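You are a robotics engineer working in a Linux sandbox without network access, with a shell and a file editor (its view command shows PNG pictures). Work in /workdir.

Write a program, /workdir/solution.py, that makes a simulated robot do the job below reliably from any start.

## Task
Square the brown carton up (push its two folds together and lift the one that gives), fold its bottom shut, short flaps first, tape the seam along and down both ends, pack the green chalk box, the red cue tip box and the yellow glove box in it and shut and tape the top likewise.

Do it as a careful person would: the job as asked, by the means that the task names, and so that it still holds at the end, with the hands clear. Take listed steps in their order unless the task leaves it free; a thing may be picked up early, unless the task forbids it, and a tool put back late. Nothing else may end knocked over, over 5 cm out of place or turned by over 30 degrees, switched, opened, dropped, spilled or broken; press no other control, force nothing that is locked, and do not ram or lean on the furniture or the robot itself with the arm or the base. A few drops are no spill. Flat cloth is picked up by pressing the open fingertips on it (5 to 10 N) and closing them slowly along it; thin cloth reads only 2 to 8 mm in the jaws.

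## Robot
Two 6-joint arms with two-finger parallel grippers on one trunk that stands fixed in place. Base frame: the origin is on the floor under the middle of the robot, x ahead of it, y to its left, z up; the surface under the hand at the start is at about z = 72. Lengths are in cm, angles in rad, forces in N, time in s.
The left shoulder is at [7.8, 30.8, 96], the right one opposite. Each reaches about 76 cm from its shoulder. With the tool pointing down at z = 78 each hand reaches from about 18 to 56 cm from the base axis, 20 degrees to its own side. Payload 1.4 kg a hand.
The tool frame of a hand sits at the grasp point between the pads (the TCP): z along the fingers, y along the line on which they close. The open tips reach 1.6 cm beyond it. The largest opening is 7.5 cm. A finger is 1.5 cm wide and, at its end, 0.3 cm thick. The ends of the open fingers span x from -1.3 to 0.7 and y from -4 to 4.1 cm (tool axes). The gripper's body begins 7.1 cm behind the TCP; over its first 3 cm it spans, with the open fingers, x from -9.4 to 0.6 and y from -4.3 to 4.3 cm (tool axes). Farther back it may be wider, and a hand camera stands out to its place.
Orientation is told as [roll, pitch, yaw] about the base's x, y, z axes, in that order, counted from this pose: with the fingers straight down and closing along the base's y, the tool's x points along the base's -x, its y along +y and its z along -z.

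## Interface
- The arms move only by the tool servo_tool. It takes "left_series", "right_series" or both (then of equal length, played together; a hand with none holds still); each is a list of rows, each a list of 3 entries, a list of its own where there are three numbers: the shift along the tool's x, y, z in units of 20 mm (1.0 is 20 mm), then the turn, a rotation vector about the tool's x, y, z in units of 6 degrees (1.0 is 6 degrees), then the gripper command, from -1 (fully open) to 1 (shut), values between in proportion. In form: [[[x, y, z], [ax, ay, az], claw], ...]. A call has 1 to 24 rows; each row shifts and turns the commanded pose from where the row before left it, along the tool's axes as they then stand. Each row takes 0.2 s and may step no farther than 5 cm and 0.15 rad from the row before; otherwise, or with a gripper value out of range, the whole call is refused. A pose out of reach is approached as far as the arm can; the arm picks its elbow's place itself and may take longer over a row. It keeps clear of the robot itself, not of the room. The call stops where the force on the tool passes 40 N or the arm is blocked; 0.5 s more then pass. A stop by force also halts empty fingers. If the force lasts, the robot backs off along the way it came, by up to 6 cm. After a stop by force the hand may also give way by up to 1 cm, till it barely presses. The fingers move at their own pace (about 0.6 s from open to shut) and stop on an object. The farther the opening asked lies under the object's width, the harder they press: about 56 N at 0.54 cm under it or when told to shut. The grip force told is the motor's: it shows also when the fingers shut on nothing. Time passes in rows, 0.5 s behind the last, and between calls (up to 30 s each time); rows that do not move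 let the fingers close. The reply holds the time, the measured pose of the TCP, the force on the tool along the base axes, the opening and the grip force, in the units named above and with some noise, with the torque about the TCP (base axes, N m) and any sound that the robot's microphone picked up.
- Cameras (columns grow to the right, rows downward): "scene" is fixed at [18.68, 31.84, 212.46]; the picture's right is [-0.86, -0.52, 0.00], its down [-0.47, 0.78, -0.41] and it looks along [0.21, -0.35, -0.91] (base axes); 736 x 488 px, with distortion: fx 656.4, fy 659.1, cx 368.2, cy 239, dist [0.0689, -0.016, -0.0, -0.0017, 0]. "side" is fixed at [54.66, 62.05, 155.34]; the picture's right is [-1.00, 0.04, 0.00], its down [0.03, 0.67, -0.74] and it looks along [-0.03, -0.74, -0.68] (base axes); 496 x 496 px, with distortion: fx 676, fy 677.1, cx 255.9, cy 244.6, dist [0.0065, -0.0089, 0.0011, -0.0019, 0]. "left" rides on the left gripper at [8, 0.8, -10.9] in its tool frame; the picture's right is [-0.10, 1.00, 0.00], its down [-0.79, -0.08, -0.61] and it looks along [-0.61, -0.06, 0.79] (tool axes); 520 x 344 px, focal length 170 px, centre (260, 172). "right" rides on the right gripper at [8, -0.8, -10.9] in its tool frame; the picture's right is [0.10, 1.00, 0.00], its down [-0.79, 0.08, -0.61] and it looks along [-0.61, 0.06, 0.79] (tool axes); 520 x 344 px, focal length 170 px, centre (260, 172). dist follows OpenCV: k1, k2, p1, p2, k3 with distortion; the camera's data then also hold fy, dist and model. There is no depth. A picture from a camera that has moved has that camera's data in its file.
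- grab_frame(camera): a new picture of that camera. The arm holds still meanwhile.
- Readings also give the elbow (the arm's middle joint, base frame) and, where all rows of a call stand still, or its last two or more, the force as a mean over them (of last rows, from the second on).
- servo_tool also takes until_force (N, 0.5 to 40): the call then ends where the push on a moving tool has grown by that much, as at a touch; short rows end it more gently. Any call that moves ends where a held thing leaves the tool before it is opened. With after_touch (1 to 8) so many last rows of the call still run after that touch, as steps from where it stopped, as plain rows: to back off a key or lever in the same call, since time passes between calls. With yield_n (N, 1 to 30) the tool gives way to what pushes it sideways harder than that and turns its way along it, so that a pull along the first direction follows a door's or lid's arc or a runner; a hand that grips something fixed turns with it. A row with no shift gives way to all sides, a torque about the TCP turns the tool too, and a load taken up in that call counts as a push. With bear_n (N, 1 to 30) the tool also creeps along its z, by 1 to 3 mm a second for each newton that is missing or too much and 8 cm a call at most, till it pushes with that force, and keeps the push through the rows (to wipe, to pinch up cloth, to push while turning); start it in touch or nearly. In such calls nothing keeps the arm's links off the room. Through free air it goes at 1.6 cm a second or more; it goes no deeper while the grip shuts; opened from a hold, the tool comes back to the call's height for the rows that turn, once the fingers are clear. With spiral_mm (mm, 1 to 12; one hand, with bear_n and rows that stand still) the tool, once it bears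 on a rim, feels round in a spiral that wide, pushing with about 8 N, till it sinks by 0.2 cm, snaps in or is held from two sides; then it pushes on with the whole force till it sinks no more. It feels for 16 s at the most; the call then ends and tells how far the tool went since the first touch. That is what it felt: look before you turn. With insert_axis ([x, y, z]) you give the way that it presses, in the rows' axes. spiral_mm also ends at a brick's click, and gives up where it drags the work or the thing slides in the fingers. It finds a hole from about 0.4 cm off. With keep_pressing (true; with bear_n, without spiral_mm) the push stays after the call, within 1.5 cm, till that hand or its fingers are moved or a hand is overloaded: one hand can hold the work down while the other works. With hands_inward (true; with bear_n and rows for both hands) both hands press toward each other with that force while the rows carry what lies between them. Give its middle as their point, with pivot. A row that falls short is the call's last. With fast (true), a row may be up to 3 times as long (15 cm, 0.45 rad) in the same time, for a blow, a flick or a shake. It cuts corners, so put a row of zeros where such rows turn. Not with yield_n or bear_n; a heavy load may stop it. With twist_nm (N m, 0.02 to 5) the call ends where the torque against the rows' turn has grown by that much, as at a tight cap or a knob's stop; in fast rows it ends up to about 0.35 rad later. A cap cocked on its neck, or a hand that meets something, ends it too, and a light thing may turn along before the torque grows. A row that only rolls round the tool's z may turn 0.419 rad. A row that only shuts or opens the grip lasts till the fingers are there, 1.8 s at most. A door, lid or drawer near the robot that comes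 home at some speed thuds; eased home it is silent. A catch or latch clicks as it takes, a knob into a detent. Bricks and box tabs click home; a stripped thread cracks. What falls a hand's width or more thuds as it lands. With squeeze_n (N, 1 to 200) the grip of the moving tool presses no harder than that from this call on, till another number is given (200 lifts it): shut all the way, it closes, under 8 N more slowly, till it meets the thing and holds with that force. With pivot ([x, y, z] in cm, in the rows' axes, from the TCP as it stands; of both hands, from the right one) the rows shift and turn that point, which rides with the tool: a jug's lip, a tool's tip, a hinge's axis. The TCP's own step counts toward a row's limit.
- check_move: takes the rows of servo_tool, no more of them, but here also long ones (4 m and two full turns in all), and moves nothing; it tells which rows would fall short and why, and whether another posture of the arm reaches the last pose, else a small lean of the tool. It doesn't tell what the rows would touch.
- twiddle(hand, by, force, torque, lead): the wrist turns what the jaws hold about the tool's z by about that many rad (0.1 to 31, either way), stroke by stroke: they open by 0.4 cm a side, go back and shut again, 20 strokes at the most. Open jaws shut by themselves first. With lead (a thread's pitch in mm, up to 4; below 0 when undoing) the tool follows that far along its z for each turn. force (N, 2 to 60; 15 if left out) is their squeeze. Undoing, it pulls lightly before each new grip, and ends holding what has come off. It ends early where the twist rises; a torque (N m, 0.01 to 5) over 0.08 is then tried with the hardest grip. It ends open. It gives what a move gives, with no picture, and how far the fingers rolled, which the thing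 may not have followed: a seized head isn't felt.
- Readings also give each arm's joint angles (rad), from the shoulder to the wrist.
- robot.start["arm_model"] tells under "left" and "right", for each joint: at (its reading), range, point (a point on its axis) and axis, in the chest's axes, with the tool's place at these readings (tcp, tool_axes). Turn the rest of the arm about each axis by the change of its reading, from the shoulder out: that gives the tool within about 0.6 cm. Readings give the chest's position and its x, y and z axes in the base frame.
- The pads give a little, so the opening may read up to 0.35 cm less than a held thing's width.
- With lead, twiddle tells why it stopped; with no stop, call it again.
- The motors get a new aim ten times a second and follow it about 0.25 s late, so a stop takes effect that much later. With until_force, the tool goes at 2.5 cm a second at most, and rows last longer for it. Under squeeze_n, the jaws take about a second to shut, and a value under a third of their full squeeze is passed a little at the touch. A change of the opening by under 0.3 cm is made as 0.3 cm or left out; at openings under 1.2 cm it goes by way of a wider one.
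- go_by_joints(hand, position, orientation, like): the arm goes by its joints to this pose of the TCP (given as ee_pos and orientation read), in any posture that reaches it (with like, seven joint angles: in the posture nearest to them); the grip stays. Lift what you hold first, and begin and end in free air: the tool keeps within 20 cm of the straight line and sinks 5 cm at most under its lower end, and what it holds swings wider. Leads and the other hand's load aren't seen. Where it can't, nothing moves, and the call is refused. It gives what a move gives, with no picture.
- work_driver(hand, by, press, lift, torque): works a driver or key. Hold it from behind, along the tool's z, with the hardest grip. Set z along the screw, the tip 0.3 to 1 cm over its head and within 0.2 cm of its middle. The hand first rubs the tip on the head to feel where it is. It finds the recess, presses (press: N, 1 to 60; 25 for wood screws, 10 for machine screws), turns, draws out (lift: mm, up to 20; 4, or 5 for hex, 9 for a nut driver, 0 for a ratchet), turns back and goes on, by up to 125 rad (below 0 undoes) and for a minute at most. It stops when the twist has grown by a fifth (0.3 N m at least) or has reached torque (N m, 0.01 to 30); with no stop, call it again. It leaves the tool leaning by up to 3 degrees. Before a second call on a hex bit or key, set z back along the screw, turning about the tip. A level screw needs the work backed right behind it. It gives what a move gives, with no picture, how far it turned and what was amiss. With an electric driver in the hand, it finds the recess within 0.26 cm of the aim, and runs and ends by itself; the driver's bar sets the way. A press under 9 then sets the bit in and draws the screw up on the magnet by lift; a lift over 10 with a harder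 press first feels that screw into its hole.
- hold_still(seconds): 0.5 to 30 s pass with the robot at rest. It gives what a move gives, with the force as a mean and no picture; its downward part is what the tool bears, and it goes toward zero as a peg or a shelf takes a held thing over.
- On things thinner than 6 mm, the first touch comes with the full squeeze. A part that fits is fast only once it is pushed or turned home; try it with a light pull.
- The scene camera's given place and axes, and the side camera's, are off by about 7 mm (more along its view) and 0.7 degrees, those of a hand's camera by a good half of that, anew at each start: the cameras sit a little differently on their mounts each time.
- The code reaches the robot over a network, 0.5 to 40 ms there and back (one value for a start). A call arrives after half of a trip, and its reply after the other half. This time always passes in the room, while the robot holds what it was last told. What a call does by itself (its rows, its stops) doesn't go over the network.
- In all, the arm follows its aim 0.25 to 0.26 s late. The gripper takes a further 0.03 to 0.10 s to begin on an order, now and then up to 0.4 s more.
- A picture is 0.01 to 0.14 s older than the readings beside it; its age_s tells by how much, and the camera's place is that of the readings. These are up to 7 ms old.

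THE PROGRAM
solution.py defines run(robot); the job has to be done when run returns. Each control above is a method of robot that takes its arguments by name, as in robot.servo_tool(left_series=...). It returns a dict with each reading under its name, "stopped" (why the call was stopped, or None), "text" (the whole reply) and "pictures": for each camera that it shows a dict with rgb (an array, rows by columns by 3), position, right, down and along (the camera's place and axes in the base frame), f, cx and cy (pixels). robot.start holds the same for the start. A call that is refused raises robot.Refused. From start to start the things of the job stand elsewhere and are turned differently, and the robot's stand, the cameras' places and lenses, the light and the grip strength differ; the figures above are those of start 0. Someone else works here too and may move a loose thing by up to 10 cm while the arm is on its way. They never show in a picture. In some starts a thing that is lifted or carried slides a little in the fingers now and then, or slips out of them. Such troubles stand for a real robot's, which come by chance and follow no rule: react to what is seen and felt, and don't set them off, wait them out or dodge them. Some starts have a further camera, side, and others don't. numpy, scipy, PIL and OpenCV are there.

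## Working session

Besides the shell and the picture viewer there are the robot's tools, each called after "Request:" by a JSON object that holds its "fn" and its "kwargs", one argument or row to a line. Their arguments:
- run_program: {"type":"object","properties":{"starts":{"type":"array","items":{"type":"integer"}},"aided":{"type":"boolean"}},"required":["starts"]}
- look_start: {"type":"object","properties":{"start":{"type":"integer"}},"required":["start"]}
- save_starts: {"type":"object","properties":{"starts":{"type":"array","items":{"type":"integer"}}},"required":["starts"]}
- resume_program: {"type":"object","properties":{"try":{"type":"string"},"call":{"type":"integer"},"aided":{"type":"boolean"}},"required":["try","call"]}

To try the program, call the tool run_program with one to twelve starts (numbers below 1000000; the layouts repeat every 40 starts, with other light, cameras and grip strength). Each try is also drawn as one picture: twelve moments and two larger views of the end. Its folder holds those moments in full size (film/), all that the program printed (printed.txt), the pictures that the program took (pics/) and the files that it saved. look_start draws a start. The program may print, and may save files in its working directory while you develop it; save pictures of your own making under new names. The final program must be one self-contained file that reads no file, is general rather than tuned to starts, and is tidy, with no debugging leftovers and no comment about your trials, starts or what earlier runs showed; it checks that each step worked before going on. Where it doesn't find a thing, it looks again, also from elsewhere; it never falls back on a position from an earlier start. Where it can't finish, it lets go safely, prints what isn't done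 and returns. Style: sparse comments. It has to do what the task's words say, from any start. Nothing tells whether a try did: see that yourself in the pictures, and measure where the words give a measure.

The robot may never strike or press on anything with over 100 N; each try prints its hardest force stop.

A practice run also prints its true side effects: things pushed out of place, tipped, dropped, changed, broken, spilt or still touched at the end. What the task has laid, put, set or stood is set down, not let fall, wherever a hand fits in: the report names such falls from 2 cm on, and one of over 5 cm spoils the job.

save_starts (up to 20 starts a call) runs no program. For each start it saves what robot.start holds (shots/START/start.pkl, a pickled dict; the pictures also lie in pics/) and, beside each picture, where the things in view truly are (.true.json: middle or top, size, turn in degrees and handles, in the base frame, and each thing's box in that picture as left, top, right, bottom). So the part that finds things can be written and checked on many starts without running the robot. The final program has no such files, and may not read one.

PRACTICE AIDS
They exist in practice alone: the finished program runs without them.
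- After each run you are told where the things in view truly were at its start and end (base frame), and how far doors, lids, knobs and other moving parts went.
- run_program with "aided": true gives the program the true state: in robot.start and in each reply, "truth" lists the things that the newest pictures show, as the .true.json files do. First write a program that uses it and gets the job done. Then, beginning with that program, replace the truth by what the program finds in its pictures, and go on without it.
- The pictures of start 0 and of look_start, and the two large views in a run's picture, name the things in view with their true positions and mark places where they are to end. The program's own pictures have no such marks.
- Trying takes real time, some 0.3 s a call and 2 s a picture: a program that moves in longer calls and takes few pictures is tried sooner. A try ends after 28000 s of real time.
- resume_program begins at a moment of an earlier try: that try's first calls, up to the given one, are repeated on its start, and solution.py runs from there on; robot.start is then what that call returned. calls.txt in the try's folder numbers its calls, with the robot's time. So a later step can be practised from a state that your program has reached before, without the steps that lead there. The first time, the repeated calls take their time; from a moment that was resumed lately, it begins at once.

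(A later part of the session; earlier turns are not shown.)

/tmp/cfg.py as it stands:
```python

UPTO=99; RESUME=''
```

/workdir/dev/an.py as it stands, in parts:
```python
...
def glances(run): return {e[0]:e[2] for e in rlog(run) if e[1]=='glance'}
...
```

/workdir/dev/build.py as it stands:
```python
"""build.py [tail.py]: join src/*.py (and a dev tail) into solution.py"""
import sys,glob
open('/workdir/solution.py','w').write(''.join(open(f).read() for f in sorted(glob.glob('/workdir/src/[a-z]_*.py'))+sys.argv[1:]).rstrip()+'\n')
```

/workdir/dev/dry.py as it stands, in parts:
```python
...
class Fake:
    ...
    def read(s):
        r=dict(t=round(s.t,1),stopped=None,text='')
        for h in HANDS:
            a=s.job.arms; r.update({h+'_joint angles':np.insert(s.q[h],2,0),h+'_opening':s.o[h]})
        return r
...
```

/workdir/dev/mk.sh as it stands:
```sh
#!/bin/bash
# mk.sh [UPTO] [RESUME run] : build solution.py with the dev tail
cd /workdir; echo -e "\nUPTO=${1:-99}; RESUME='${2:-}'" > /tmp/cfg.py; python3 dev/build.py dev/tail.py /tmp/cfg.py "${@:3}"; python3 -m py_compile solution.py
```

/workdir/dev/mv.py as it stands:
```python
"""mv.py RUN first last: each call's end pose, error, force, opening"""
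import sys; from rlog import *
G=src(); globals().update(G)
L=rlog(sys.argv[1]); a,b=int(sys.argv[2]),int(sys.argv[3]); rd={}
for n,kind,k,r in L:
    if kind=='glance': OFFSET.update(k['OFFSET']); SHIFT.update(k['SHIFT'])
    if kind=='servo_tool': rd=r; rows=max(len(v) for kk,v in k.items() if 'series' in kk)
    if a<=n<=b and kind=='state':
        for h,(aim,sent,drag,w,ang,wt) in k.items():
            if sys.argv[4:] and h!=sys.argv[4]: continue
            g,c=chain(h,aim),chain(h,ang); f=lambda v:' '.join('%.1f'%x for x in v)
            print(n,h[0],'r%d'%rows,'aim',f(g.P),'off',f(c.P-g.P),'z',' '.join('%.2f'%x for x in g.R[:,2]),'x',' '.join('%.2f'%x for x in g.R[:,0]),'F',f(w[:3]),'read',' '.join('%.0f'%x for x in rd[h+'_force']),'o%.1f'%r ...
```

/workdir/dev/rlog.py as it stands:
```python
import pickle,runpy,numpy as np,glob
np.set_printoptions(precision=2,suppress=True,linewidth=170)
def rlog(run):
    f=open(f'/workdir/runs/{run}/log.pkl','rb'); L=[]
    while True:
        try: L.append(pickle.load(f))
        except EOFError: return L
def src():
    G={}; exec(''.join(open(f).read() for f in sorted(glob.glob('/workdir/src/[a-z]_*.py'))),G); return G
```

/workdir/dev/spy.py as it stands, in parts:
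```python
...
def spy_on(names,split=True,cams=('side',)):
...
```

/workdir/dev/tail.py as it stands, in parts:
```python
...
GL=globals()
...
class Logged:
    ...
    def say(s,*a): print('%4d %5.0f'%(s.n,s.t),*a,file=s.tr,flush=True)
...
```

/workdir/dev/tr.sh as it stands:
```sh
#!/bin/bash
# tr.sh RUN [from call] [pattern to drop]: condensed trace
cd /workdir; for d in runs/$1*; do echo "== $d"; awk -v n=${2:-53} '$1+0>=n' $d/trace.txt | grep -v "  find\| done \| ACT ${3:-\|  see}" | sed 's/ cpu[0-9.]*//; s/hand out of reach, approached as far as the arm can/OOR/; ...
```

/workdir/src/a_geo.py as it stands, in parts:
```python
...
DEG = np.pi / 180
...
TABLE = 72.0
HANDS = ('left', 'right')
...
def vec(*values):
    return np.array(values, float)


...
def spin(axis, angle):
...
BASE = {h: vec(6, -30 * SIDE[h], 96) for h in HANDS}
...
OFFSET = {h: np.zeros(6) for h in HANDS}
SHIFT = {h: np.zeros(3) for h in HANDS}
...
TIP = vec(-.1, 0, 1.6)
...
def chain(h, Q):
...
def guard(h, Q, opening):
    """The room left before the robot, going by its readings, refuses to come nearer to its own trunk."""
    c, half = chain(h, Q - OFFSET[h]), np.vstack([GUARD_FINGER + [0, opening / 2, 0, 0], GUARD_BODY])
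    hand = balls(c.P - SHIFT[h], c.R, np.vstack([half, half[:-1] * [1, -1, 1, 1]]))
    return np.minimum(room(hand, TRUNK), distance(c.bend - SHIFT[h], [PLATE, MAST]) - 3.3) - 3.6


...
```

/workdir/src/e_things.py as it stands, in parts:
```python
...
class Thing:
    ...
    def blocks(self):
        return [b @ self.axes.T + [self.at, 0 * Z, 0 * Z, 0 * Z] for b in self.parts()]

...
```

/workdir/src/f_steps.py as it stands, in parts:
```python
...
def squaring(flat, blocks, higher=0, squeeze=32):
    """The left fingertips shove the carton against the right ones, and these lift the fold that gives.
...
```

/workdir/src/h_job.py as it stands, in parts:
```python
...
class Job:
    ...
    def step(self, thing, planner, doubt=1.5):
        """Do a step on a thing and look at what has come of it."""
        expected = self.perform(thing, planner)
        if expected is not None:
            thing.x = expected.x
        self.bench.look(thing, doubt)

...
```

```bash
cd /workdir; cat > dev/sq4.py <<'E'
"""sq4.py runs...: squaring attempts: tips (along, height) in the true carton's axes after each call, read forces"""
from an import *
import re,sys
for run in sys.argv[1:]:
    L=rlog(run); tr=open(f'/workdir/runs/{run}/trace.txt').read().split('\n'); G_=glances(run)
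    for k,l in enumerate(tr):
        if 'ACT squaring' not in l: continue
        a=int(l.split()[0]); e_=next(m for m in tr[k+1:] if 'done' in m or 'TROUBLE' in m); b=int(e_.split()[0]); g=G_[max(n for n in G_ if n<=a)]
        OFFSET.update(g['OFFSET']); SHIFT.update(g['SHIFT'])
        f=g['T']['brown carton']; A=spin(2,f['yaw']*DEG); after=G_[min(n for n in G_ if n>b)]['T']['brown carton back wall']['now']
        S=[(e[0],e[2]) for e in L if e[1]=='state' and a<e[0]<=b]; C={e[0]:e[3] for e in L if e[1]=='servo_tool'}; out=[]
        tip=lambda h,s:(lambda c:(c.P+c.R@TIP-vec(*f['centre'][:2],TABLE))@A)(chain(h,s[h][4]))
        t0={h:tip(h,S[1][1]) for h in HANDS}
        zz={h:chain(h,S[1][1][h][4]).R for h in HANDS}
        for n,s in S[3:8]:
            if len(s)<2: continue
            l_,r_=tip('left',s),tip('right',s)
            out.append('%.1f %.1f/%.1f F%d,%d'%(r_[0]-l_[0],l_[2]-t0['left'][2],r_[2]-t0['right'][2],-vec(*C[n]['left_force'])@A[:,0],vec(*C[n]['right_force'])@A[:,0]))
        print(run[9:],a,'%3.0f'%(180-after),'z%.1f,%.1f'%(t0['left'][2],t0['right'][2]),'r%d,%d'%tuple(norm((chain(h,S[1][1][h][4]).P-BASE[h])[:2]) for h in HANDS),' | '.join(out))
E
dev/py dev/sq4.py $(cd runs; ls -d 103_*)
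```

```text
80 102   5 z0.3,0.3 r50,19 36.5 0.2/0.2 F11,13 | 36.2 0.3/1.0 F12,15 | 35.7 0.3/2.6 F16,19 | 35.3 0.3/2.7 F22,24 | 34.5 0.2/7.7 F8,16
80 128  10 z0.5,0.4 r50,20 36.2 0.1/0.2 F11,13 | 36.0 0.1/1.3 F12,15 | 35.2 0.2/3.4 F17,21 | 34.2 0.2/4.8 F22,26 | 34.5 0.0/7.3 F10,16
80 169  55 z0.2,0.2 r61,26 36.1 0.4/0.1 F11,15 | 35.7 0.3/1.5 F15,16 | 34.7 0.3/4.0 F18,23 | 18.9 0.3/8.4 F0,2
81 73  36 z0.3,0.2 r57,31 36.3 0.4/0.1 F11,13 | 36.0 0.4/1.4 F12,17 | 35.5 0.3/3.1 F15,20 | 34.8 0.5/3.8 F23,27 | 32.1 0.2/10.5 F7,10
82 75   7 z-0.1,0.3 r48,31 37.0 0.2/0.1 F12,14 | 36.7 0.2/1.4 F15,14 | 36.2 0.2/3.4 F17,18 | 35.5 0.3/4.1 F25,26 | 36.7 0.3/5.2 F3,2
82 104   2 z-0.1,0.3 r51,35 35.8 0.3/0.1 F9,15 | 25.9 0.4/4.1 F0,0 | 22.0 0.8/7.1 F0,2 | 16.8 2.1/8.9 F0,1 | 21.9 0.3/10.9 F-4,1
82 148  11 z-0.1,0.4 r50,29 37.0 0.2/0.1 F12,15 | 36.7 0.2/1.6 F11,14 | 36.1 0.3/3.4 F16,19 | 35.3 0.2/4.1 F27,29 | 30.6 0.2/12.1 F9,5
82 175  15 z-0.2,0.3 r51,30 
82 196  15 z-0.1,0.4 r50,30 
82 232  17 z-0.1,0.3 r51,31 36.8 0.2/0.1 F10,18 | 36.4 0.2/1.7 F13,12 | 26.5 0.2/6.5 F2,2 | 21.4 0.4/9.4 F9,8 | 22.6 0.2/11.6 F-5,2
83 59  35 z0.3,0.5 r56,21 36.6 0.2/0.1 F11,13 | 36.3 0.2/1.1 F13,15 | 35.7 0.3/2.6 F17,20 | 35.3 0.3/2.8 F23,25 | 33.0 0.2/9.7 F9,14
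89 92   8 z0.4,0.4 r51,15 37.1 -0.0/0.2 F11,16 | 36.9 -0.1/1.3 F13,16 | 36.3 -0.0/2.9 F16,18 | 35.7 -0.2/3.3 F26,26 | 35.1 -0.1/7.4 F7,13
89 119   9 z0.1,0.4 r50,17 36.5 0.1/0.2 F10,16 | 36.1 0.1/2.0 F13,16 | 35.0 0.1/4.4 F20,21 | 33.5 0.2/5.2 F22,26 | 34.8 0.7/7.0 F8,15
89 146   9 z-0.1,0.3 r47,17 36.6 0.3/0.2 F10,16 | 36.3 0.2/1.7 F10,17 | 35.1 0.3/4.2 F12,18 | 33.7 0.4/4.9 F23,29 | 35.0 0.2/7.3 F9,15
89 202  33 z-0.0,0.4 r49,17 37.1 0.1/0.2 F11,21 | 36.9 0.2/1.3 F15,17 | 36.1 0.2/3.5 F16,21 | 33.7 0.2/5.2 F25,27 | 34.8 0.2/7.4 F9,14
90 59  38 z0.6,0.4 r60,26 36.6 -0.3/0.1 F13,15 | 36.2 -0.3/1.4 F15,15 | 35.8 -0.3/2.8 F19,20 | 35.0 -0.2/3.2 F25,24 | 33.3 -0.3/9.2 F10,13
91 61   8 z-0.1,0.5 r56,17 36.7 0.3/0.1 F12,16 | 36.5 0.4/0.9 F15,16 | 36.0 0.4/2.6 F19,21 | 35.4 0.6/2.8 F20,24 | 34.8 0.4/7.4 F11,16
91 89  10 z0.0,0.5 r55,18 36.5 0.3/0.1 F12,17 | 36.1 0.3/1.4 F12,15 | 35.2 0.4/3.5 F18,21 | 34.4 0.5/4.2 F22,27 | 34.7 0.5/6.7 F10,18
91 115  11 z-0.3,0.5 r53,19 36.5 0.3/0.2 F10,16 | 35.9 0.4/1.7 F10,16 | 34.5 0.4/4.5 F18,22 | 33.8 0.5/5.1 F23,29 | 34.6 0.3/7.3 F8,15
91 155  35 z-0.0,0.5 r57,19 36.9 0.2/0.2 F11,19 | 36.6 0.2/1.5 F16,17 | 35.7 0.2/3.4 F20,21 | 35.2 0.3/3.5 F23,26 | 31.9 0.2/9.6 F9,5
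92 73  35 z0.2,0.4 r63,35 36.8 0.2/0.2 F12,11 | 36.4 0.2/1.3 F16,16 | 35.7 0.3/3.2 F19,22 | 34.9 0.4/3.6 F25,28 | 31.8 0.2/11.1 F9,10
```

```bash
cd /workdir; ls runs/103_start89/ck* | head -8 | tr '\n' ' '; cat > /tmp/x.py <<'E'
spy_on(['squaring'],cams=('scene','right'))
_sq=Job.square
def once(j):
    c=j.bench.carton
    try: j.step(c,lambda:squaring(c,j.bench.blocks(c),0,32))
    except Trouble as e: GL['L'].say('T',e)
Job.square=once
E
dev/mk.sh 2 103 dev/spy.py /tmp/x.py; dev/tr.sh 103_start89 54 '\|XX' | head -12
```

```text
runs/103_start89/ck0000.pkl runs/103_start89/ck0054.pkl runs/103_start89/ck0086.pkl runs/103_start89/ck0114.pkl runs/103_start89/ck0141.pkl runs/103_start89/ck0167.pkl runs/103_start89/ck0196.pkl runs/103_start89/ck0221.pkl == runs/103_start89
 54 89 corner [44.0 28.9 72.0] [-44.5] offsets [-0.2 0.5 0.2 -1.5 0.6 -0.3] [-0.2 0.4 0.2 2.2 -1.1 -5.3] fixed 5
 54 89 STEP 1 squaring the carton up
 54 89 plan picking left room3.0
 58 121 see green box off0.3 [40.4 8.5 -42.3] err [-0.4 0.5 -0.3] z1.4 tilt0 f0.81/1.6
 72 148 see green box off0.3 [40.4 19.3 48.3] err [-0.4 0.5 1.3] z1.4 tilt0 f0.82/2.7
 72 148 plan dragging left right room3.0
 77 157 see carton off0.2 [33.6 -9.3 -117.4 1.3] err [-0.3 0.1 0.6 -0.7] tilt0 f0.98/0.8
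 86 172 see carton off3.4 [41.0 -5.8 -135.9 1.2] err [-0.2 0.2 0.1 -0.8] tilt0 f0.95/2.9 f0.95/2.9
 86 172 plan squaring left right room0.6
 88 179 ! [('right OOR', "row 7 (row 7: the robot's body; short by 1.2 cm and 0.052 rad)")]
 92 180 see carton off0.2 [40.8 -5.7 -135.7 1.7] err [-0.4 0.3 0.3 -0.3] tilt0 f0.97/2.1
```

Request:
{"fn": "resume_program", "kwargs": {
  "try": "103_start89",
  "call": 86,
  "aided": true
}}

```text
start 89: the program ran to its end; ended at 206 s after 46 calls; force stops 0; side effects: parcel is still touched; parcel right is still touched; parcel back is still touched; picture: runs/104_start89/film.png
truly, at the start (base frame, cm): brown carton middle [33.9, -9.4, 72.2], turned -118.0 degrees; green chalk box middle [40.8, 8.0, 73.4], turned -42.0 degrees; brown carton inside top [30.0, -7.3, 79.8], turned -118.0 degrees; red cue tip box middle [50.2, 14.4, 73.5], turned -81.0 degrees; yellow glove box middle [60.1, -1.4, 73.7], turned 89.0 degrees; brown carton left bottom flap middle [28.0, -2.4, 72.8], turned to 0.0 degrees (shut 90.0, open 0.0); brown carton left wall middle [35.5, -6.3, 72.8], turned to 2.0 degrees (shut 90.0, open 0.0); brown carton front bottom flap middle [26.0, -5.3, 72.2], turned to 0.0 degrees (shut 90.0, open 0.0); brown carton back wall middle [27.0, -22.7, 73.1], turned to 178.0 degrees (shut 90.0, open 0.0); brown carton back bottom flap middle [19.1, -18.6, 73.1], turned to 0.0 degrees (shut 90.0, open 0.0); brown carton back top flap middle [34.8, -26.8, 73.1], turned to 0.0 degrees (shut 90.0, open 0.0); brown carton left top flap middle [43.1, -10.2, 72.8], turned to 0.0 degrees (shut 90.0, open 0.0); brown carton front top flap middle [41.8, -13.5, 72.2], turned to 0.0 degrees (shut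 90.0, open 0.0); carton leaflet middle [56.7, -34.4, 85.3], turned -142.0 degrees; red tape gun middle [16.6, -47.3, 74.9], turned -46.0 degrees
truly, at the end (base frame, cm): brown carton middle [39.8, -7.2, 72.2], turned -136.0 degrees; green chalk box middle [40.8, 18.8, 73.4], turned 47.0 degrees; brown carton inside top [36.7, -4.0, 79.9], turned -136.0 degrees; red cue tip box middle [47.4, 12.8, 73.5], turned -91.0 degrees; yellow glove box middle [60.2, -1.3, 73.7], turned 90.0 degrees; brown carton left wall middle [42.4, -4.7, 72.9], turned to 2.8 degrees (shut 90.0, open 0.0); brown carton right wall middle [26.5, -20.0, 72.5], turned to 2.8 degrees (shut 90.0, open 0.0); brown carton back wall middle [29.0, -17.6, 73.3], turned to 177.2 degrees (shut 90.0, open 0.0); brown carton left top flap middle [48.3, -10.9, 72.9], turned to -0.0 degrees (shut 90.0, open 0.0); brown carton left bottom flap middle [36.5, 1.4, 72.9], turned to 0.0 degrees (shut 90.0, open 0.0); brown carton right bottom flap middle [20.6, -13.9, 72.5], turned to -0.1 degrees (shut 90.0, open 0.0); brown carton back top flap middle [35.2, -24.0, 73.3], turned to 0.0 degrees (shut 90.0, open 0.0); brown carton front top flap middle [46.0, -13.6, 72.2], turned to 0.1 degrees (shut 90.0, open 0.0); brown carton front bottom flap middle [33.7, -0.8, 72.2], turned to 0.1 degrees (shut 90.0, open 0.0); brown carton back bottom flap middle [22.9, -11.2, 73.2], turned to 0.6 degrees (shut 90.0, open 0.0); red tape gun middle [16.6, -47.3, 74.9], turned -46.0 degrees
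truly, parts that move: brown carton left bottom flap turns from 90 (shut) to 0 (open) degrees: 0 at the start, 0 to 0 on the way, 0 at the end; brown carton left wall turns from 90 (shut) to 0 (open) degrees: 2 at the start, 2 to 29.2 on the way, 2.8 at the end; brown carton front bottom flap turns from 90 (shut) to 0 (open) degrees: 0 at the start, 0 to 0.1 on the way, 0.1 at the end; brown carton back wall turns from 90 (shut) to 0 (open) degrees: 178 at the start, 150.8 to 178 on the way, 177.2 at the end; brown carton back bottom flap turns from 90 (shut) to 0 (open) degrees: 0 at the start, 0 to 3.8 on the way, 0.6 at the end; brown carton back top flap turns from 90 (shut) to 0 (open) degrees: 0 at the start, 0 to 0 on the way, 0 at the end; brown carton left top flap turns from 90 (shut) to 0 (open) degrees: 0 at the start, 0 to 0 on the way, -0 at the end; brown carton front top flap turns from 90 (shut) to 0 (open) degrees: 0 at the start, 0 to 0.1 on the way, 0.1 at the end
END t206
```

```bash
cd /workdir; grep "spy\| T " runs/104_start89/trace.txt | cut -c1-200; ls runs/104_start89/spy*right* | tr '\n' ' '
```

```text
  95   180   spy [-0.0 0.4 0.1] [2] tilt0  l[-13.5 0.3 1.8] lag[0.0 -0.3 -0.3] F[ 7 -8  3] w0.0 r[28.4 0.4 2.1] lag[0.2 -0.1 -0.0] F[ 3 -2  2] w0.0
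  98   182   spy [-0.0 0.4 0.1] [2] tilt0  l[-13.8 0.6 0.4] lag[-0.3 0.0 -0.2] F[ 6 -7  7] w0.0 r[28.5 1.1 0.4] lag[0.2 0.6 -0.2] F[ 5  2 15] w0.0
 101   185   spy [1.8 0.5 0.1] [2] tilt0  l[-9.6 0.5 0.4] lag[-0.0 -0.1 -0.0] F[-10   4   2] w0.0 r[28.6 1.1 0.4] lag[0.3 0.6 -0.2] F[ 3  2 13] w0.0
 104   187   spy [2.1 0.5 0.1] [2] tilt0  l[-8.9 0.5 0.4] lag[0.6 -0.2 -0.0] F[-13   5   2] w0.0 r[28.5 1.2 0.4] lag[0.2 0.6 -0.1] F[ 4  2 12] w0.0
 107   189   spy [2.0 0.4 0.1] [2] tilt0  l[-8.8 0.4 0.3] lag[0.7 -0.2 -0.1] F[-12   2   1] w0.0 r[28.3 1.1 0.6] lag[0.3 -0.1 0.2] F[17  1  9] w0.0
 110   190   spy [1.9 0.5 1.1] [5] tilt0  l[-8.9 0.5 0.3] lag[0.7 -0.1 -0.1] F[-13   0   2] w0.0 r[28.1 1.4 1.7] lag[0.1 0.2 -0.3] F[16  3 -5] w0.0
 113   192   spy [1.9 0.6 1.1] [11] tilt0  l[-8.7 0.5 0.3] lag[0.9 -0.1 -0.0] F[-22   5   3] w0.0 r[27.7 1.6 3.3] lag[-0.2 0.4 -0.1] F[20  5 -3] w0.0
 116   193   spy [1.9 0.5 1.1] [12] tilt0  l[-8.3 0.3 0.3] lag[1.2 -0.3 -0.1] F[-27   2   3] w0.0 r[27.5 1.4 3.6] lag[-0.4 0.3 0.2] F[26  5 -1] w0.0
 120   198   spy [1.8 0.5 1.1] [17] tilt0  l[-8.7 0.5 0.3] lag[0.9 -0.1 -0.0] F[-17   1   2] w0.0 r[27.1 1.2 5.0] lag[0.1 0.0 -0.0] F[21  5  0] w0.0
 123   200   spy [1.8 0.3 0.1] [27] tilt0  l[-9.0 0.6 0.4] lag[0.6 0.0 -0.0] F[-11  -1   3] w0.0 r[26.2 0.7 7.2] lag[0.2 -0.4 -0.0] F[18 -1 -1] w0.0
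 126   201   spy [1.8 0.3 0.1] [29] tilt0  l[-9.1 0.6 0.3] lag[0.4 0.0 -0.0] F[-10   1   3] w0.0 r[26.0 0.8 7.7] lag[1.4 -0.4 -1.6] F[ 13  -2 -10] w0.0
 129   204   spy [1.8 0.3 0.1] [3] tilt0  l[-9.1 0.7 0.4] lag[0.4 0.0 0.1] F[-11   2   1] w0.0 r[28.1 0.8 1.0] lag[0.2 -0.4 0.1] F[ 6 -3  4] w0.0
 132   206   spy [1.8 0.3 0.1] [2] tilt0  l[-9.5 0.8 0.5] lag[0.0 0.2 0.1] F[-2  2 -4] w0.0 r[28.3 0.9 0.8] lag[0.3 -0.3 -0.1] F[-1 -2  1] w0.0
 132   206 T the folds do not give
runs/104_start89/spy0095_right.jpg runs/104_start89/spy0098_right.jpg runs/104_start89/spy0101_right.jpg runs/104_start89/spy0104_right.jpg runs/104_start89/spy0107_right.jpg runs/104_start89/spy0110_right.jpg runs/104_start89/spy0113_right.jpg runs/104_start89/spy0116_right.jpg runs/104_start89/spy0120_right.jpg runs/104_start89/spy0123_right.jpg runs/104_start89/spy0126_right.jpg runs/104_start89/spy0129_right.jpg runs/104_start89/spy0132_right.jpg 
```

```bash
cd /workdir; python3 - <<'E'
import cv2,numpy as np
r=[]
for n in (120,123,126):
    a=cv2.imread('runs/104_start89/spy%04d_scene.jpg'%n); b=cv2.imread('runs/104_start89/spy%04d_right.jpg'%n)
    r.append(np.vstack([cv2.resize(a[130:400,260:600],(520,413),interpolation=cv2.INTER_CUBIC),b]))
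cv2.imwrite('v/a.jpg',np.hstack(r))
E
dev/py - <<'E'
from an import *
L=rlog('104_start89')
for e in L:
    if e[1]=='state' and e[0]>=115 and 'right' in e[2]:
        aim,sent,drag,w,ang,wt=e[2]['right']; print(e[0],'aim',np.round(aim,2).tolist(),'off',np.round(ang-aim,2).tolist(),'lead',np.round(sent+OFFSET['right']-ang,2).tolist(),'guard %.1f'%guard('right',aim,0))
E
sed -n '/^def guard/,/^def [a-z]*(/p' src/a_geo.py; grep -n "^PLATE\|^TOP\|^LIMIT\|^RANGE\|^BASE" src/a_geo.py
```

```text
118 aim [-0.51, 0.51, 2.52, 0.56, 1.07, 0.68] off [0.0, -0.01, 0.0, -0.0, 0.01, 0.0] lead [0.03, -0.03, -0.04, -0.16, -0.28, 0.19] guard 1.0
121 aim [-0.43, 0.39, 2.5, 0.66, 1.08, 0.78] off [-0.0, 0.0, 0.01, 0.0, -0.0, -0.01] lead [0.03, -0.03, -0.05, -0.15, -0.13, 0.17] guard 2.1
124 aim [-0.34, 0.3, 2.45, 0.76, 1.09, 0.9] off [0.01, 0.02, 0.03, -0.04, 0.08, -0.02] lead [0.02, -0.05, -0.07, -0.1, -0.17, 0.17] guard 4.1
127 aim [-0.55, 0.7, 2.5, 0.4, 1.09, 0.63] off [-0.0, -0.0, 0.01, 0.0, 0.01, 0.01] lead [0.01, 0.0, -0.03, -0.1, -0.12, 0.1] guard 0.5
130 aim [-0.55, 0.7, 2.5, 0.4, 1.09, 0.63] off [-0.0, 0.0, 0.01, -0.0, 0.01, -0.01] lead [0.0, 0.0, -0.02, -0.05, 0.01, 0.08] guard 0.5
def guard(h, Q, opening):
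    """The room left before the robot, going by its readings, refuses to come nearer to its own trunk."""
    c, half = chain(h, Q - OFFSET[h]), np.vstack([GUARD_FINGER + [0, opening / 2, 0, 0], GUARD_BODY])
    hand = balls(c.P - SHIFT[h], c.R, np.vstack([half, half[:-1] * [1, -1, 1, 1]]))
    return np.minimum(room(hand, TRUNK), distance(c.bend - SHIFT[h], [PLATE, MAST]) - 3.3) - 3.6


def tcp(point, R, push=None):
147:BASE = {h: vec(6, -30 * SIDE[h], 96) for h in HANDS}
157:PLATE = block(vec(-5.3, 0, 82.6), 20 * X, 42 * Y, 2.3 * Z)
160:TOP = block(vec(0, 0, TABLE - 50), 300 * X, 300 * Y, 50 * Z)[ WARN:0@0.010] global loadsave.cpp:275 findDecoder imread_('runs/104_start89/spy0120_scene.jpg'): can't open/read file: check file path/integrity
Traceback (most recent call last):
  File "<stdin>", line 5, in <module>
TypeError: 'NoneType' object is not subscriptable
```

View /workdir/v/a.jpg

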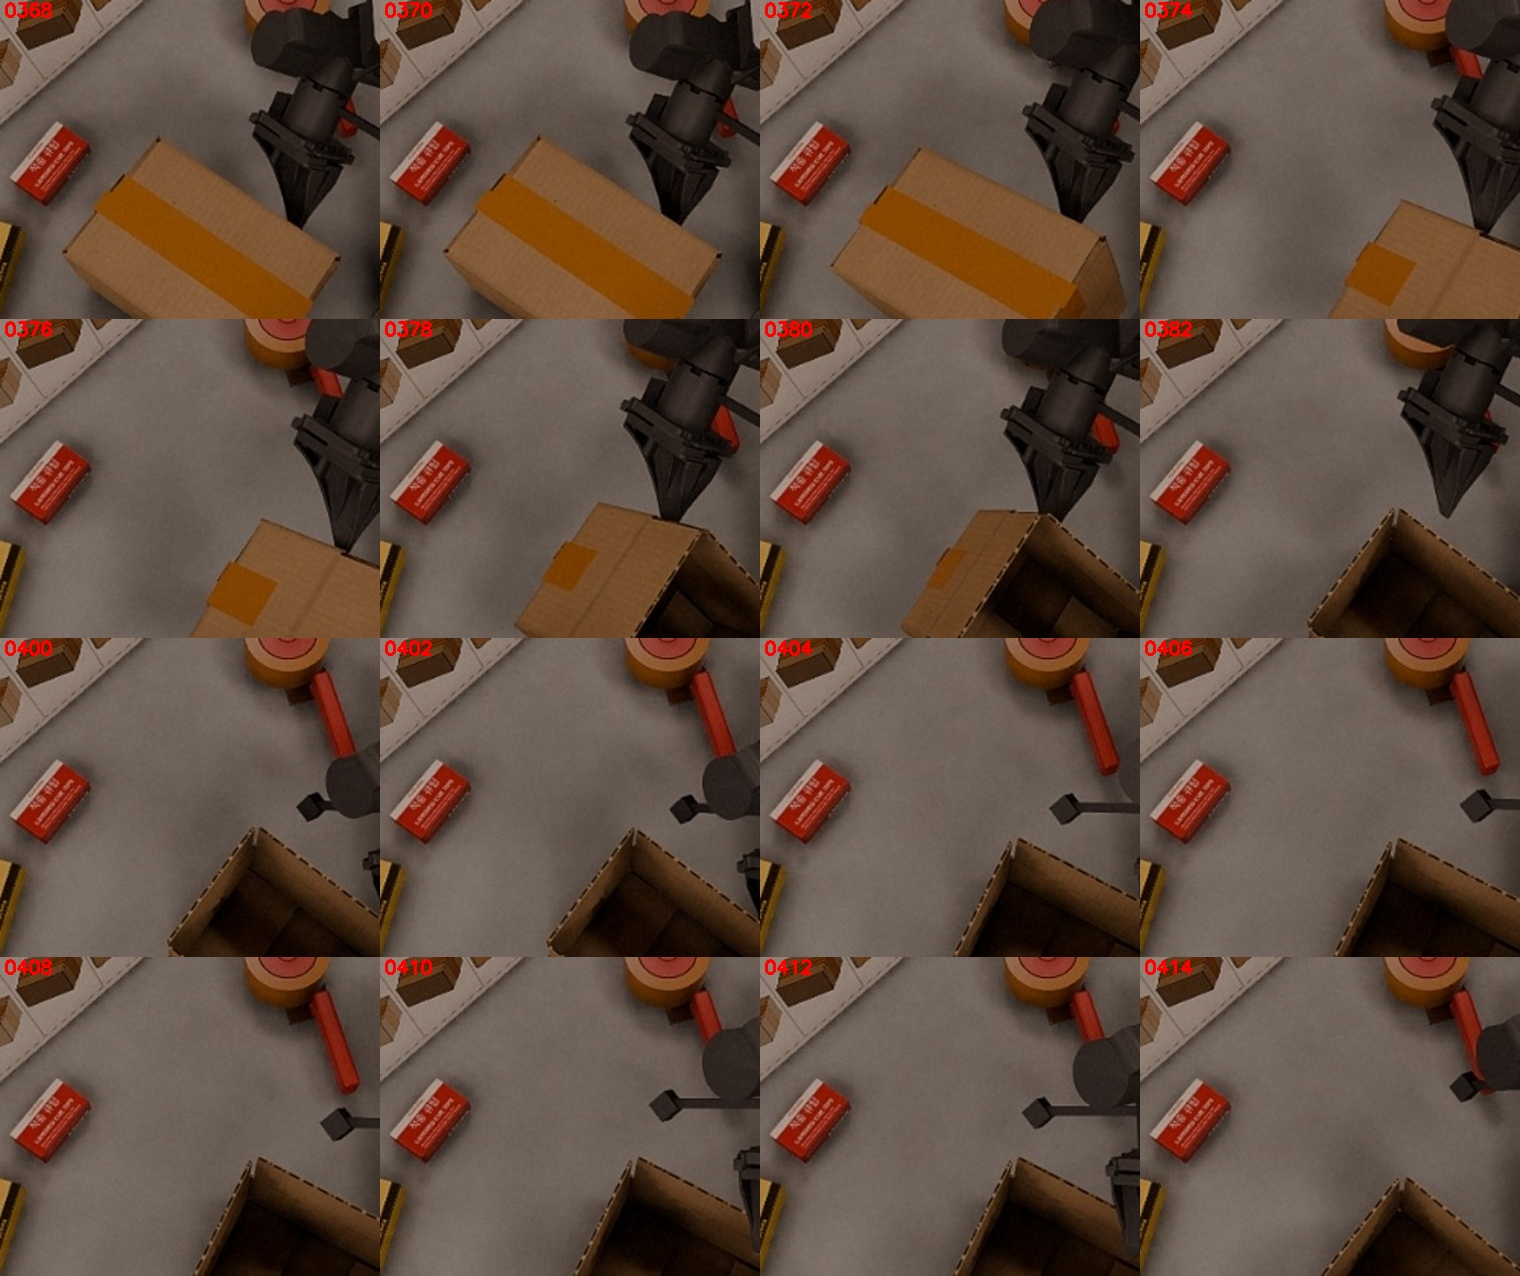

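```bash
cd /workdir; python3 - <<'E'
import cv2,numpy as np
r=[]
for n in (123,126):
    a=cv2.imread('runs/104_start89/spy%04d_scene.jpg'%(n-1)); b=cv2.imread('runs/104_start89/spy%04d_right.jpg'%n)
    r.append(np.vstack([cv2.resize(a[130:400,260:600],(520,413),interpolation=cv2.INTER_CUBIC),b]))
cv2.imwrite('v/a.jpg',np.hstack(r))
E
```

```text
(no output)
```

View /workdir/v/a.jpg

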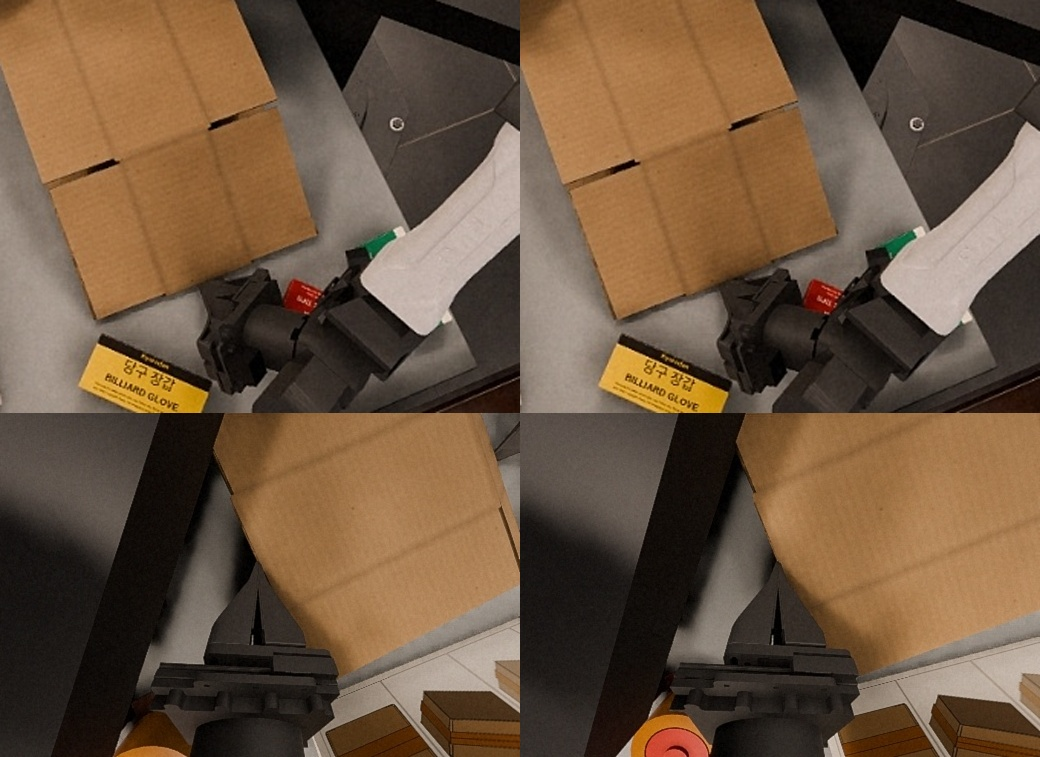

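```bash
cd /workdir; dev/tr.sh 103_start82 54 '\|XX' | awk '$1<270' | grep -v "OOR" | cut -c1-130 | sed 's/the force on the tool passed its limit//'; dev/py dev/mv.py 103_start82 176 178 | cut -c1-140;  dev/py dev/mv.py 103_start82 80 84 | cut -c1-140
```

```text
 54 90 corner [55.0 39.0 72.0] [-45.2] offsets [-0.1 0.5 0.3 1.4 -0.2 -3.7] [-0.1 0.4 0.2 -0.2 -0.4 -1.2] fixed 5
 54 90 STEP 1 squaring the carton up
 54 90 plan dragging left right room3.0
 59 126 see carton off0.2 [48.6 -1.5 -134.8 1.9] err [-0.5 -0.4 0.2 -0.1] tilt0 f0.97/1.1
 69 144 see carton off2.5 [47.8 5.8 -113.1 -0.3] err [-0.3 -0.3 -0.1 -2.3] tilt0 f0.97/3.0
 69 144 plan squaring left right room1.9
 75 157 see carton off0.1 [47.8 5.8 -113.3 1.0] err [-0.3 -0.3 -0.3 -1.0] tilt0 f0.98/1.8
 84 176 ! [('stopped', 'stopped in row 8 (right hand):  at 40 N (the readings are from after
 84 176 TROUBLE stopped in row 8 (right hand):  at 40 N (the readings are from after the sto
 98 198 see carton off6.9 [51.6 10.5 -116.8 -0.1] err [-0.1 -0.4 -0.8 -7.0] tilt7 f0.98/2.8 f0.98/2.9
 98 198 plan squaring left right room1.2
 104 211 see carton off0.3 [51.8 10.4 -116.9 -0.4] err [0.1 -0.5 -0.9 -7.3] tilt7 f0.97/2.0
 114 236 TROUBLE the folds do not give
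 126 255 see carton off17.2 [41.8 -1.6 -110.9 0.9] err [-0.5 -0.4 1.1 -1.1] tilt0 f0.97/2.5 f0.97/2.5
 126 255 plan dragging left right room3.0
 132 271 see carton off0.5 [41.7 -1.6 -111.7 1.6] err [-0.6 -0.4 0.3 -0.4] tilt0 f0.94/1.4
 142 292 see carton off1.4 [48.6 4.8 -118.3 -0.1] err [-0.5 -0.2 0.7 -2.1] tilt0 f0.97/3.0
 142 292 plan squaring left right room1.9
 148 303 see carton off0.4 [48.8 4.7 -119.0 0.4] err [-0.3 -0.3 0.0 -1.6] tilt0 f0.98/1.8
 158 328 TROUBLE the folds do not give
 169 346 see carton off1.7 [49.5 3.8 -117.7 8.8] err [-0.4 -0.3 0.3 -1.9] tilt0 f0.96/3.0
 169 346 plan squaring left right room1.8
 175 357 see carton off0.1 [49.5 3.8 -117.9 9.8] err [-0.4 -0.3 0.1 -0.9] tilt0 f0.97/1.8
 178 364 ! [('stopped', 'stopped in row 16 (left hand):  at 40 N (the readings are from afte
 178 364 TROUBLE stopped in row 16 (left hand):  at 40 N (the readings are from after the st
 191 382 see carton off4.7 [47.9 0.4 -114.9 13.1] err [-0.4 -0.1 0.1 -1.6] tilt0 f0.95/3.0 f0.95/3.0
 191 382 plan squaring left right room1.8
 196 391 see carton off0.3 [47.9 0.1 -115.0 13.7] err [-0.4 -0.4 0.0 -1.0] tilt0 f0.97/1.9
 199 398 ! [('stopped', 'stopped in row 15 (left hand):  at 40 N (the readings are from afte
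 199 398 TROUBLE stopped in row 15 (left hand):  at 40 N (the readings are from after the st
 212 416 see carton off3.4 [47.4 -1.8 -111.0 14.0] err [-0.5 -0.2 0.0 -1.0] tilt0 f0.96/3.0 f0.95/3.0
 212 416 plan dragging left right room3.0
 218 431 see carton off0.5 [47.3 -2.0 -111.9 14.7] err [-0.6 -0.4 -0.9 -0.3] tilt0 f0.96/1.7
 227 447 see carton off0.4 [49.6 4.5 -117.3 0.1] err [-0.3 -0.4 -0.3 -2.1] tilt0 f0.97/3.0
 227 447 plan squaring left right room1.9
 232 455 see carton off0.1 [49.6 4.6 -117.3 0.8] err [-0.3 -0.3 -0.3 -1.4] tilt0 f0.98/1.8
 242 480 TROUBLE the folds do not give
 253 496 see carton off5.7 [46.9 1.6 -111.3 14.9] err [-0.4 -0.2 -0.3 -1.8] tilt0 f0.95/3.0 f0.95/2.9
 253 496 plan overfolding left right room0.2
 259 508 see carton off0.6 [47.1 1.3 -112.2 15.4] err [-0.2 -0.5 -1.2 -1.3] tilt0 f0.91/1.7
 259 508 plan overfolding left right room0.4
176 l r3 aim 55.9 16.7 75.0 off -0.2 -0.1 -0.1 z 0.14 -0.69 -0.71 x -0.99 -0.06 -0.13 F 0.0 0.0 0.0 read -9 -1 3 o0.0
176 r r3 aim 36.3 -22.3 75.4 off -0.2 -0.1 -0.1 z 0.11 0.59 -0.80 x -0.42 0.75 0.50 F 0.0 0.0 0.0 read -4 -1 4 o0.0
177 l r5 aim 55.9 16.7 73.5 off -0.5 0.2 -0.6 z 0.14 -0.69 -0.71 x -0.99 -0.06 -0.13 F 0.0 0.0 -4.0 read -13 0 8 o0.0
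177 r r5 aim 36.3 -22.3 73.9 off -0.4 -0.3 -0.2 z 0.11 0.59 -0.80 x -0.42 0.75 0.50 F 0.0 0.0 -4.0 read -8 -1 12 o0.0
178 l r16 aim 52.8 11.7 73.3 off 0.0 0.0 0.0 z 0.11 -0.68 -0.72 x -0.99 -0.04 -0.11 F 0.0 0.0 0.0 read 3 0 -0 o0.0
178 r r16 aim 36.3 -22.3 73.9 off -0.4 -0.3 -0.1 z 0.11 0.59 -0.80 x -0.42 0.75 0.50 F 1.4 2.7 -4.0 read -1 -1 2 o0.0
80 l r4 aim 51.7 15.4 73.0 off 0.2 -0.6 0.2 z 0.14 -0.69 -0.71 x -0.99 -0.06 -0.13 F -5.9 -13.8 -6.0 read 10 12 5 o0.0
80 r r4 aim 36.3 -20.7 75.2 off -0.2 0.4 -0.1 z 0.23 0.54 -0.81 x -0.28 0.83 0.48 F 6.7 15.6 -1.4 read -4 -14 -5 o0.0
81 l r5 aim 51.7 15.4 73.0 off 0.1 -0.7 0.2 z 0.14 -0.69 -0.71 x -0.99 -0.06 -0.13 F -7.8 -18.4 -6.0 read 7 16 4 o0.0
81 r r5 aim 36.3 -20.7 76.7 off 0.4 0.6 0.3 z 0.23 0.54 -0.81 x -0.28 0.83 0.48 F 9.4 22.1 -1.9 read -4 -18 -2 o0.0
82 l r6 aim 51.7 15.4 73.0 off 0.0 -1.0 0.3 z 0.14 -0.69 -0.71 x -0.99 -0.06 -0.13 F -11.0 -25.8 -6.0 read 12 23 3 o0.0
82 r r6 aim 36.3 -20.7 76.7 off 0.4 0.9 0.9 z 0.23 0.54 -0.81 x -0.28 0.83 0.48 F 12.6 29.4 -2.6 read -8 -25 1 o0.0
84 l r15 aim 51.7 15.4 73.0 off 0.7 0.2 0.3 z 0.14 -0.69 -0.71 x -0.99 -0.06 -0.13 F -7.2 -16.8 -5.0 read 1 3 1 o0.0
84 r r15 aim 36.8 -19.6 78.8 off 0.0 0.0 0.0 z 0.24 0.57 -0.79 x -0.29 0.82 0.50 F 0.0 0.0 0.0 read -2 -2 0 o0.0
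```

```bash
cd /workdir; sed -n '/^def distance/,/^def guard/p' src/a_geo.py | head -90; dev/tr.sh 103_start91 300 | cut -c1-130 | grep -v "OOR" | head -70
```

```text
def distance(points, blocks):
    """From each point to the nearest block; below zero inside one."""
    flat = points.reshape(-1, 3).T.astype(np.float32)
    best = np.full(flat.shape[1], 99, np.float32)
    for b in np.asarray(blocks, np.float32):
        half = norm(b[1:], axis=1, keepdims=True)
        d = abs(b[1:] / half @ (flat - b[0][:, None])) - half
        best = np.minimum(best, np.sqrt((np.maximum(d, 0) ** 2).sum(0)) + np.minimum(d.max(0), 0))
    return best.reshape(points.shape[:-1])


def intrusion(points, blocks, margin=1):
    """How much a set of points reaches into the blocks and a margin round them."""
    return np.maximum(margin - distance(points, blocks), 0).sum(-1)


# ---------------------------------------------------------------- the arms' model

SIDE = {'left': -1, 'right': 1}
BASE = {h: vec(6, -30 * SIDE[h], 96) for h in HANDS}
LOW = vec(-1.6, -1.536, .035, -1.536, .035, -2.059)
HIGH = vec(1.64, 2.059, 3.054, 1.536, 3.107, 2.059)
# Set by the calibration: true less read joint angles, and how far each arm's base lies from its place.
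OFFSET = {h: np.zeros(6) for h in HANDS}
SHIFT = {h: np.zeros(3) for h in HANDS}
STIFFNESS = vec(80, 80, 80, 10, 10, 10)
UPPER, FORE, WRIST, TOOL = 26.4, vec(24.5, 0, 6), 7.4, vec(4.4, 0, 16.63)
AHEAD = spin(1, np.pi / 2)
TIP = vec(-.1, 0, 1.6)
PLATE = block(vec(-5.3, 0, 82.6), 20 * X, 42 * Y, 2.3 * Z)
MAST = block(vec(-5.3, 0, 135), 2 * X, 2 * Y, 50 * Z)
TRUNK = [PLATE, MAST] + [block(BASE[h] - 5.6 * Z, 3.3 * X, 3.3 * Y, 10 * Z) for h in HANDS]
TOP = block(vec(0, 0, TABLE - 50), 300 * X, 300 * Y, 50 * Z)

# Balls (x, y, z, radius) round the robot's parts.
HAND_BALLS = vec([0, 0, 0, 1.2], [-1.5, 0, -3.5, 2.5], [-2, 2, -8, 2.6], [-2, -2, -8, 2.6], [-7, 2, -8, 2.6],
                 [-7, -2, -8, 2.6], [-4.4, 0, -12.5, 3.2], [8, 0, -10.9, 2.6], [4, 0, -10, 2.6])
JAW_BALLS = vec([-.4, 0, .3, 1], [-.3, 1.6, -5.6, 1], [-8.4, 1.4, -6, 1.2])
FORE_BALLS = vec([0, 0, 0, 5.5], [3.5, 0, 3.5, 4.6], [10, 0, 5.5, 4.6], [15, 0, 6.5, 4], [19.5, 0, 7, 4],
                 [24.5, 0, 6, 5.5])
WRIST_BALLS = vec([3.7, 0, 4.4, 3.9], [7.7, 0, 6.8, 3.7], [7, 0, -.3, 3.4])
UPPER_BALLS = vec([0, 0, -8, 4], [0, 0, -15, 4])
GUARD_FINGER = vec([-.4, 0, .3, 0], [-.3, .5, -2.7, 0], [-.3, 1.6, -5.6, 0], [-4.8, 1.6, -5.5, 0], [-8.4, 1.4, -6, 0])
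GUARD_BODY = vec([-7.9, 3.1, -7.8, 0], [-.7, 2.9, -7.2, 0], [-3.6, 3, -8.1, 0], [8.9, .9, -12.3, 0], [3, .7, -12.6, 0],
                 [-4.4, 0, -16.63, 2.2])
BODY_BALLS = vec(*([x, y, -8.6, 1.6] for x in (-7.9, -4.4, -.9) for y in (-2.8, 0, 2.8)), [-4.4, 0, -12.5, 3.3],
                 [8, .6, -11.2, 1.8], [8, -.6, -11.2, 1.8], [5.3, 0, -11.2, 1], [2.6, 0, -11.2, 1])
FINGER_BALLS = vec([.3, .15, 1.3, .3], [-.7, .15, 1.3, .3], [.2, .3, -.4, .4], [0, .45, -2.2, .55], [0, .55, -4, .65],
                   [0, .65, -5.8, .75], [-1.9, .3, 0, .4], [-3.2, .4, -1.4, .5], [-4.5, .45, -2.7, .55],
                   [-6.5, .55, -3.6, .65], [-8.7, .6, -4.6, .7], [-8.7, .65, -6.3, .75])
NOTHING = np.zeros((0, 4))

Chain = namedtuple('Chain', 'P R turret upper fore wrist shoulder elbow bend cuff')


def chain(h, Q):
    g, q = SIDE[h], np.moveaxis(Q, -1, 0)
    turret, pitch = spin(2, g * q[0]), q[1] + q[2] - np.pi / 2
    upper, fore, wrist = (turret @ spin(1, a) for a in (q[1], pitch, pitch + q[3]))
    shoulder = BASE[h] + SHIFT[h] + 2 * turret[..., 0]
    elbow = shoulder + UPPER * upper[..., 2]
    bend = elbow + fore @ FORE
    cuff = bend + WRIST * wrist[..., 0]
    R = wrist @ spin(2, -g * (q[4] - np.pi / 2)) @ spin(0, g * q[5]) @ AHEAD
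    return Chain(cuff + R @ TOOL, R, turret, upper, fore, wrist, shoulder, elbow, bend, cuff)


def slack(h, Q):
    return np.minimum(Q - OFFSET[h] - LOW, HIGH - Q + OFFSET[h]).min(-1)


def limited(h, Q, margin=0):
    return np.clip(Q, LOW + OFFSET[h] + margin, HIGH + OFFSET[h] - margin)


def joints(h, P, R):
    """Inverse kinematics: the joint angles, and the margin (rad) to their limits and to full stretch."""
    g, fore = SIDE[h], norm(FORE)
    W = P - R @ TOOL - BASE[h] - SHIFT[h]
    swing = np.arctan2(W[..., 1], W[..., 0])
    N = spin(2, -swing) @ R @ AHEAD.T
    yaw, roll = np.arcsin(np.clip(N[..., 1, 0], -1, 1)), np.arctan2(-N[..., 1, 2], N[..., 1, 1])
    pitch = (np.arctan2(-N[..., 2, 0], N[..., 0, 0]) + 2) % (2 * np.pi) - 2
    r, z = np.hypot(W[..., 0], W[..., 1]) - 2 - WRIST * np.cos(pitch), W[..., 2] + WRIST * np.sin(pitch)
    span = np.hypot(r, z)
    knee = np.arccos(np.clip((span ** 2 - UPPER ** 2 - fore ** 2) / (2 * UPPER * fore), -1, 1))
    lift = np.arctan2(r, z) - np.arctan2(fore * np.sin(knee), UPPER + fore * np.cos(knee))
    knee = knee + np.arctan2(FORE[2], FORE[0])
    Q = np.stack([g * swing, lift, knee, pitch - lift - knee + np.pi / 2, np.pi / 2 - g * yaw, g * roll], -1)
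    return Q, np.minimum(slack(h, Q), (UPPER + fore - span) / 8)
== runs/103_start91
 308 596 plan nudging right room0.3
 318 617 plan nudging right room0.4
 331 638 plan nudging right room0.5
 335 644 plan nudging right room0.1
 345 660 plan nudging right room0.5
 349 666 plan hauling right room2.4
 359 682 plan nudging right room0.4
 363 689 plan hauling right room2.4
 373 704 plan nudging right room0.4
 377 711 plan hauling right room2.4
 387 725 plan nudging right room0.5
 391 732 plan hauling right room2.4
 401 746 TROUBLE it does not get there
 416 773 plan nudging right room0.3
 425 781 plan nudging right room0.3
 435 802 plan nudging right room3.0
 449 828 plan nudging right room3.0
 462 848 plan nudging right room3.0
 475 867 plan taking right room3.0
 484 884 plan taping left right room2.3
 491 902 ! [('heard', 'rip')]
 493 903 ! [('heard', 'rip')]
 494 904 ! [('heard', 'rip')]
 495 907 ! [('heard', 'rip')]
 499 923 ! [('heard', 'rip, rip, rip')]
 500 928 ! [('heard', 'rip, rip')]
 501 931 ! [('heard', 'rip')]
 502 934 ! [('heard', 'snap')]
 517 962 STEP 5 turning it over
 517 962 plan rolling left right room2.6
 523 977 plan rolling left right room2.6
 539 1005 hyp Standing [43.7 -10.0 146.1 -2.6 92.0 92.0 90.0 90.0] f0.88/3.0 s1333
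 539 1005 hyp Toppled [41.6 -8.4 146.5] f0.67/2.8 s955
 539 1005 hyp Standing [43.6 -10.2 146.3 -2.6 -0.0 0.0 0.0 0.0] f0.92/3.0 s1431
 544 1008 TROUBLE the carton has slipped from the fingertips
 553 1018 STEP 6 packing the green box
 558 1024 plan picking left room1.5
 570 1055 ! [('stopped', 'stopped in row 6 (left hand): the arm was blocked (hand on something outside)')]
 570 1055 TROUBLE stopped in row 6 (left hand): the arm was blocked (hand on something outside)
 572 1058 ! [('stopped', 'stopped in row 4 (left hand): the arm was blocked (hand on something outside)')]
 587 1084 plan picking left room1.5
 599 1113 TROUBLE the green box has not gone in
 615 1142 plan picking left room1.5
 627 1172 TROUBLE the green box has not gone in
 642 1199 plan picking left room1.5
 654 1229 TROUBLE the green box has not gone in
 672 1260 plan sliding left room3.0
 677 1269 plan sliding left room3.0
 687 1283 plan picking left room1.5
 700 1315 STEP 7 packing the red box
 705 1325 plan sliding left room3.0
 719 1347 plan picking left room1.9
 733 1381 STEP 8 packing the yellow box
 743 1395 plan shifting right room3.0
 752 1410 plan shifting right room1.6
 756 1417 plan shifting right room1.8
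 769 1444 plan shifting right room0.6
 778 1459 plan shifting right room0.6
 782 1464 plan shifting right room1.2
 805 1503 TROUBLE the carton is not to be seen
 814 1519 plan sliding left room2.7
 829 1544 plan picking right room-0.1
 838 1556 plan picking right room-0.1
 845 1570 TROUBLE the fingers have not closed on the yellow box
 855 1585 plan picking right room-0.1
 864 1598 plan picking right room-0.1
 869 1613 ! [('stopped', 'stopped in row 5 (right hand): the held thing left the tool')]
 869 1613 TROUBLE stopped in row 5 (right hand): the held thing left the tool
 880 1627 plan picking right room-0.1
```

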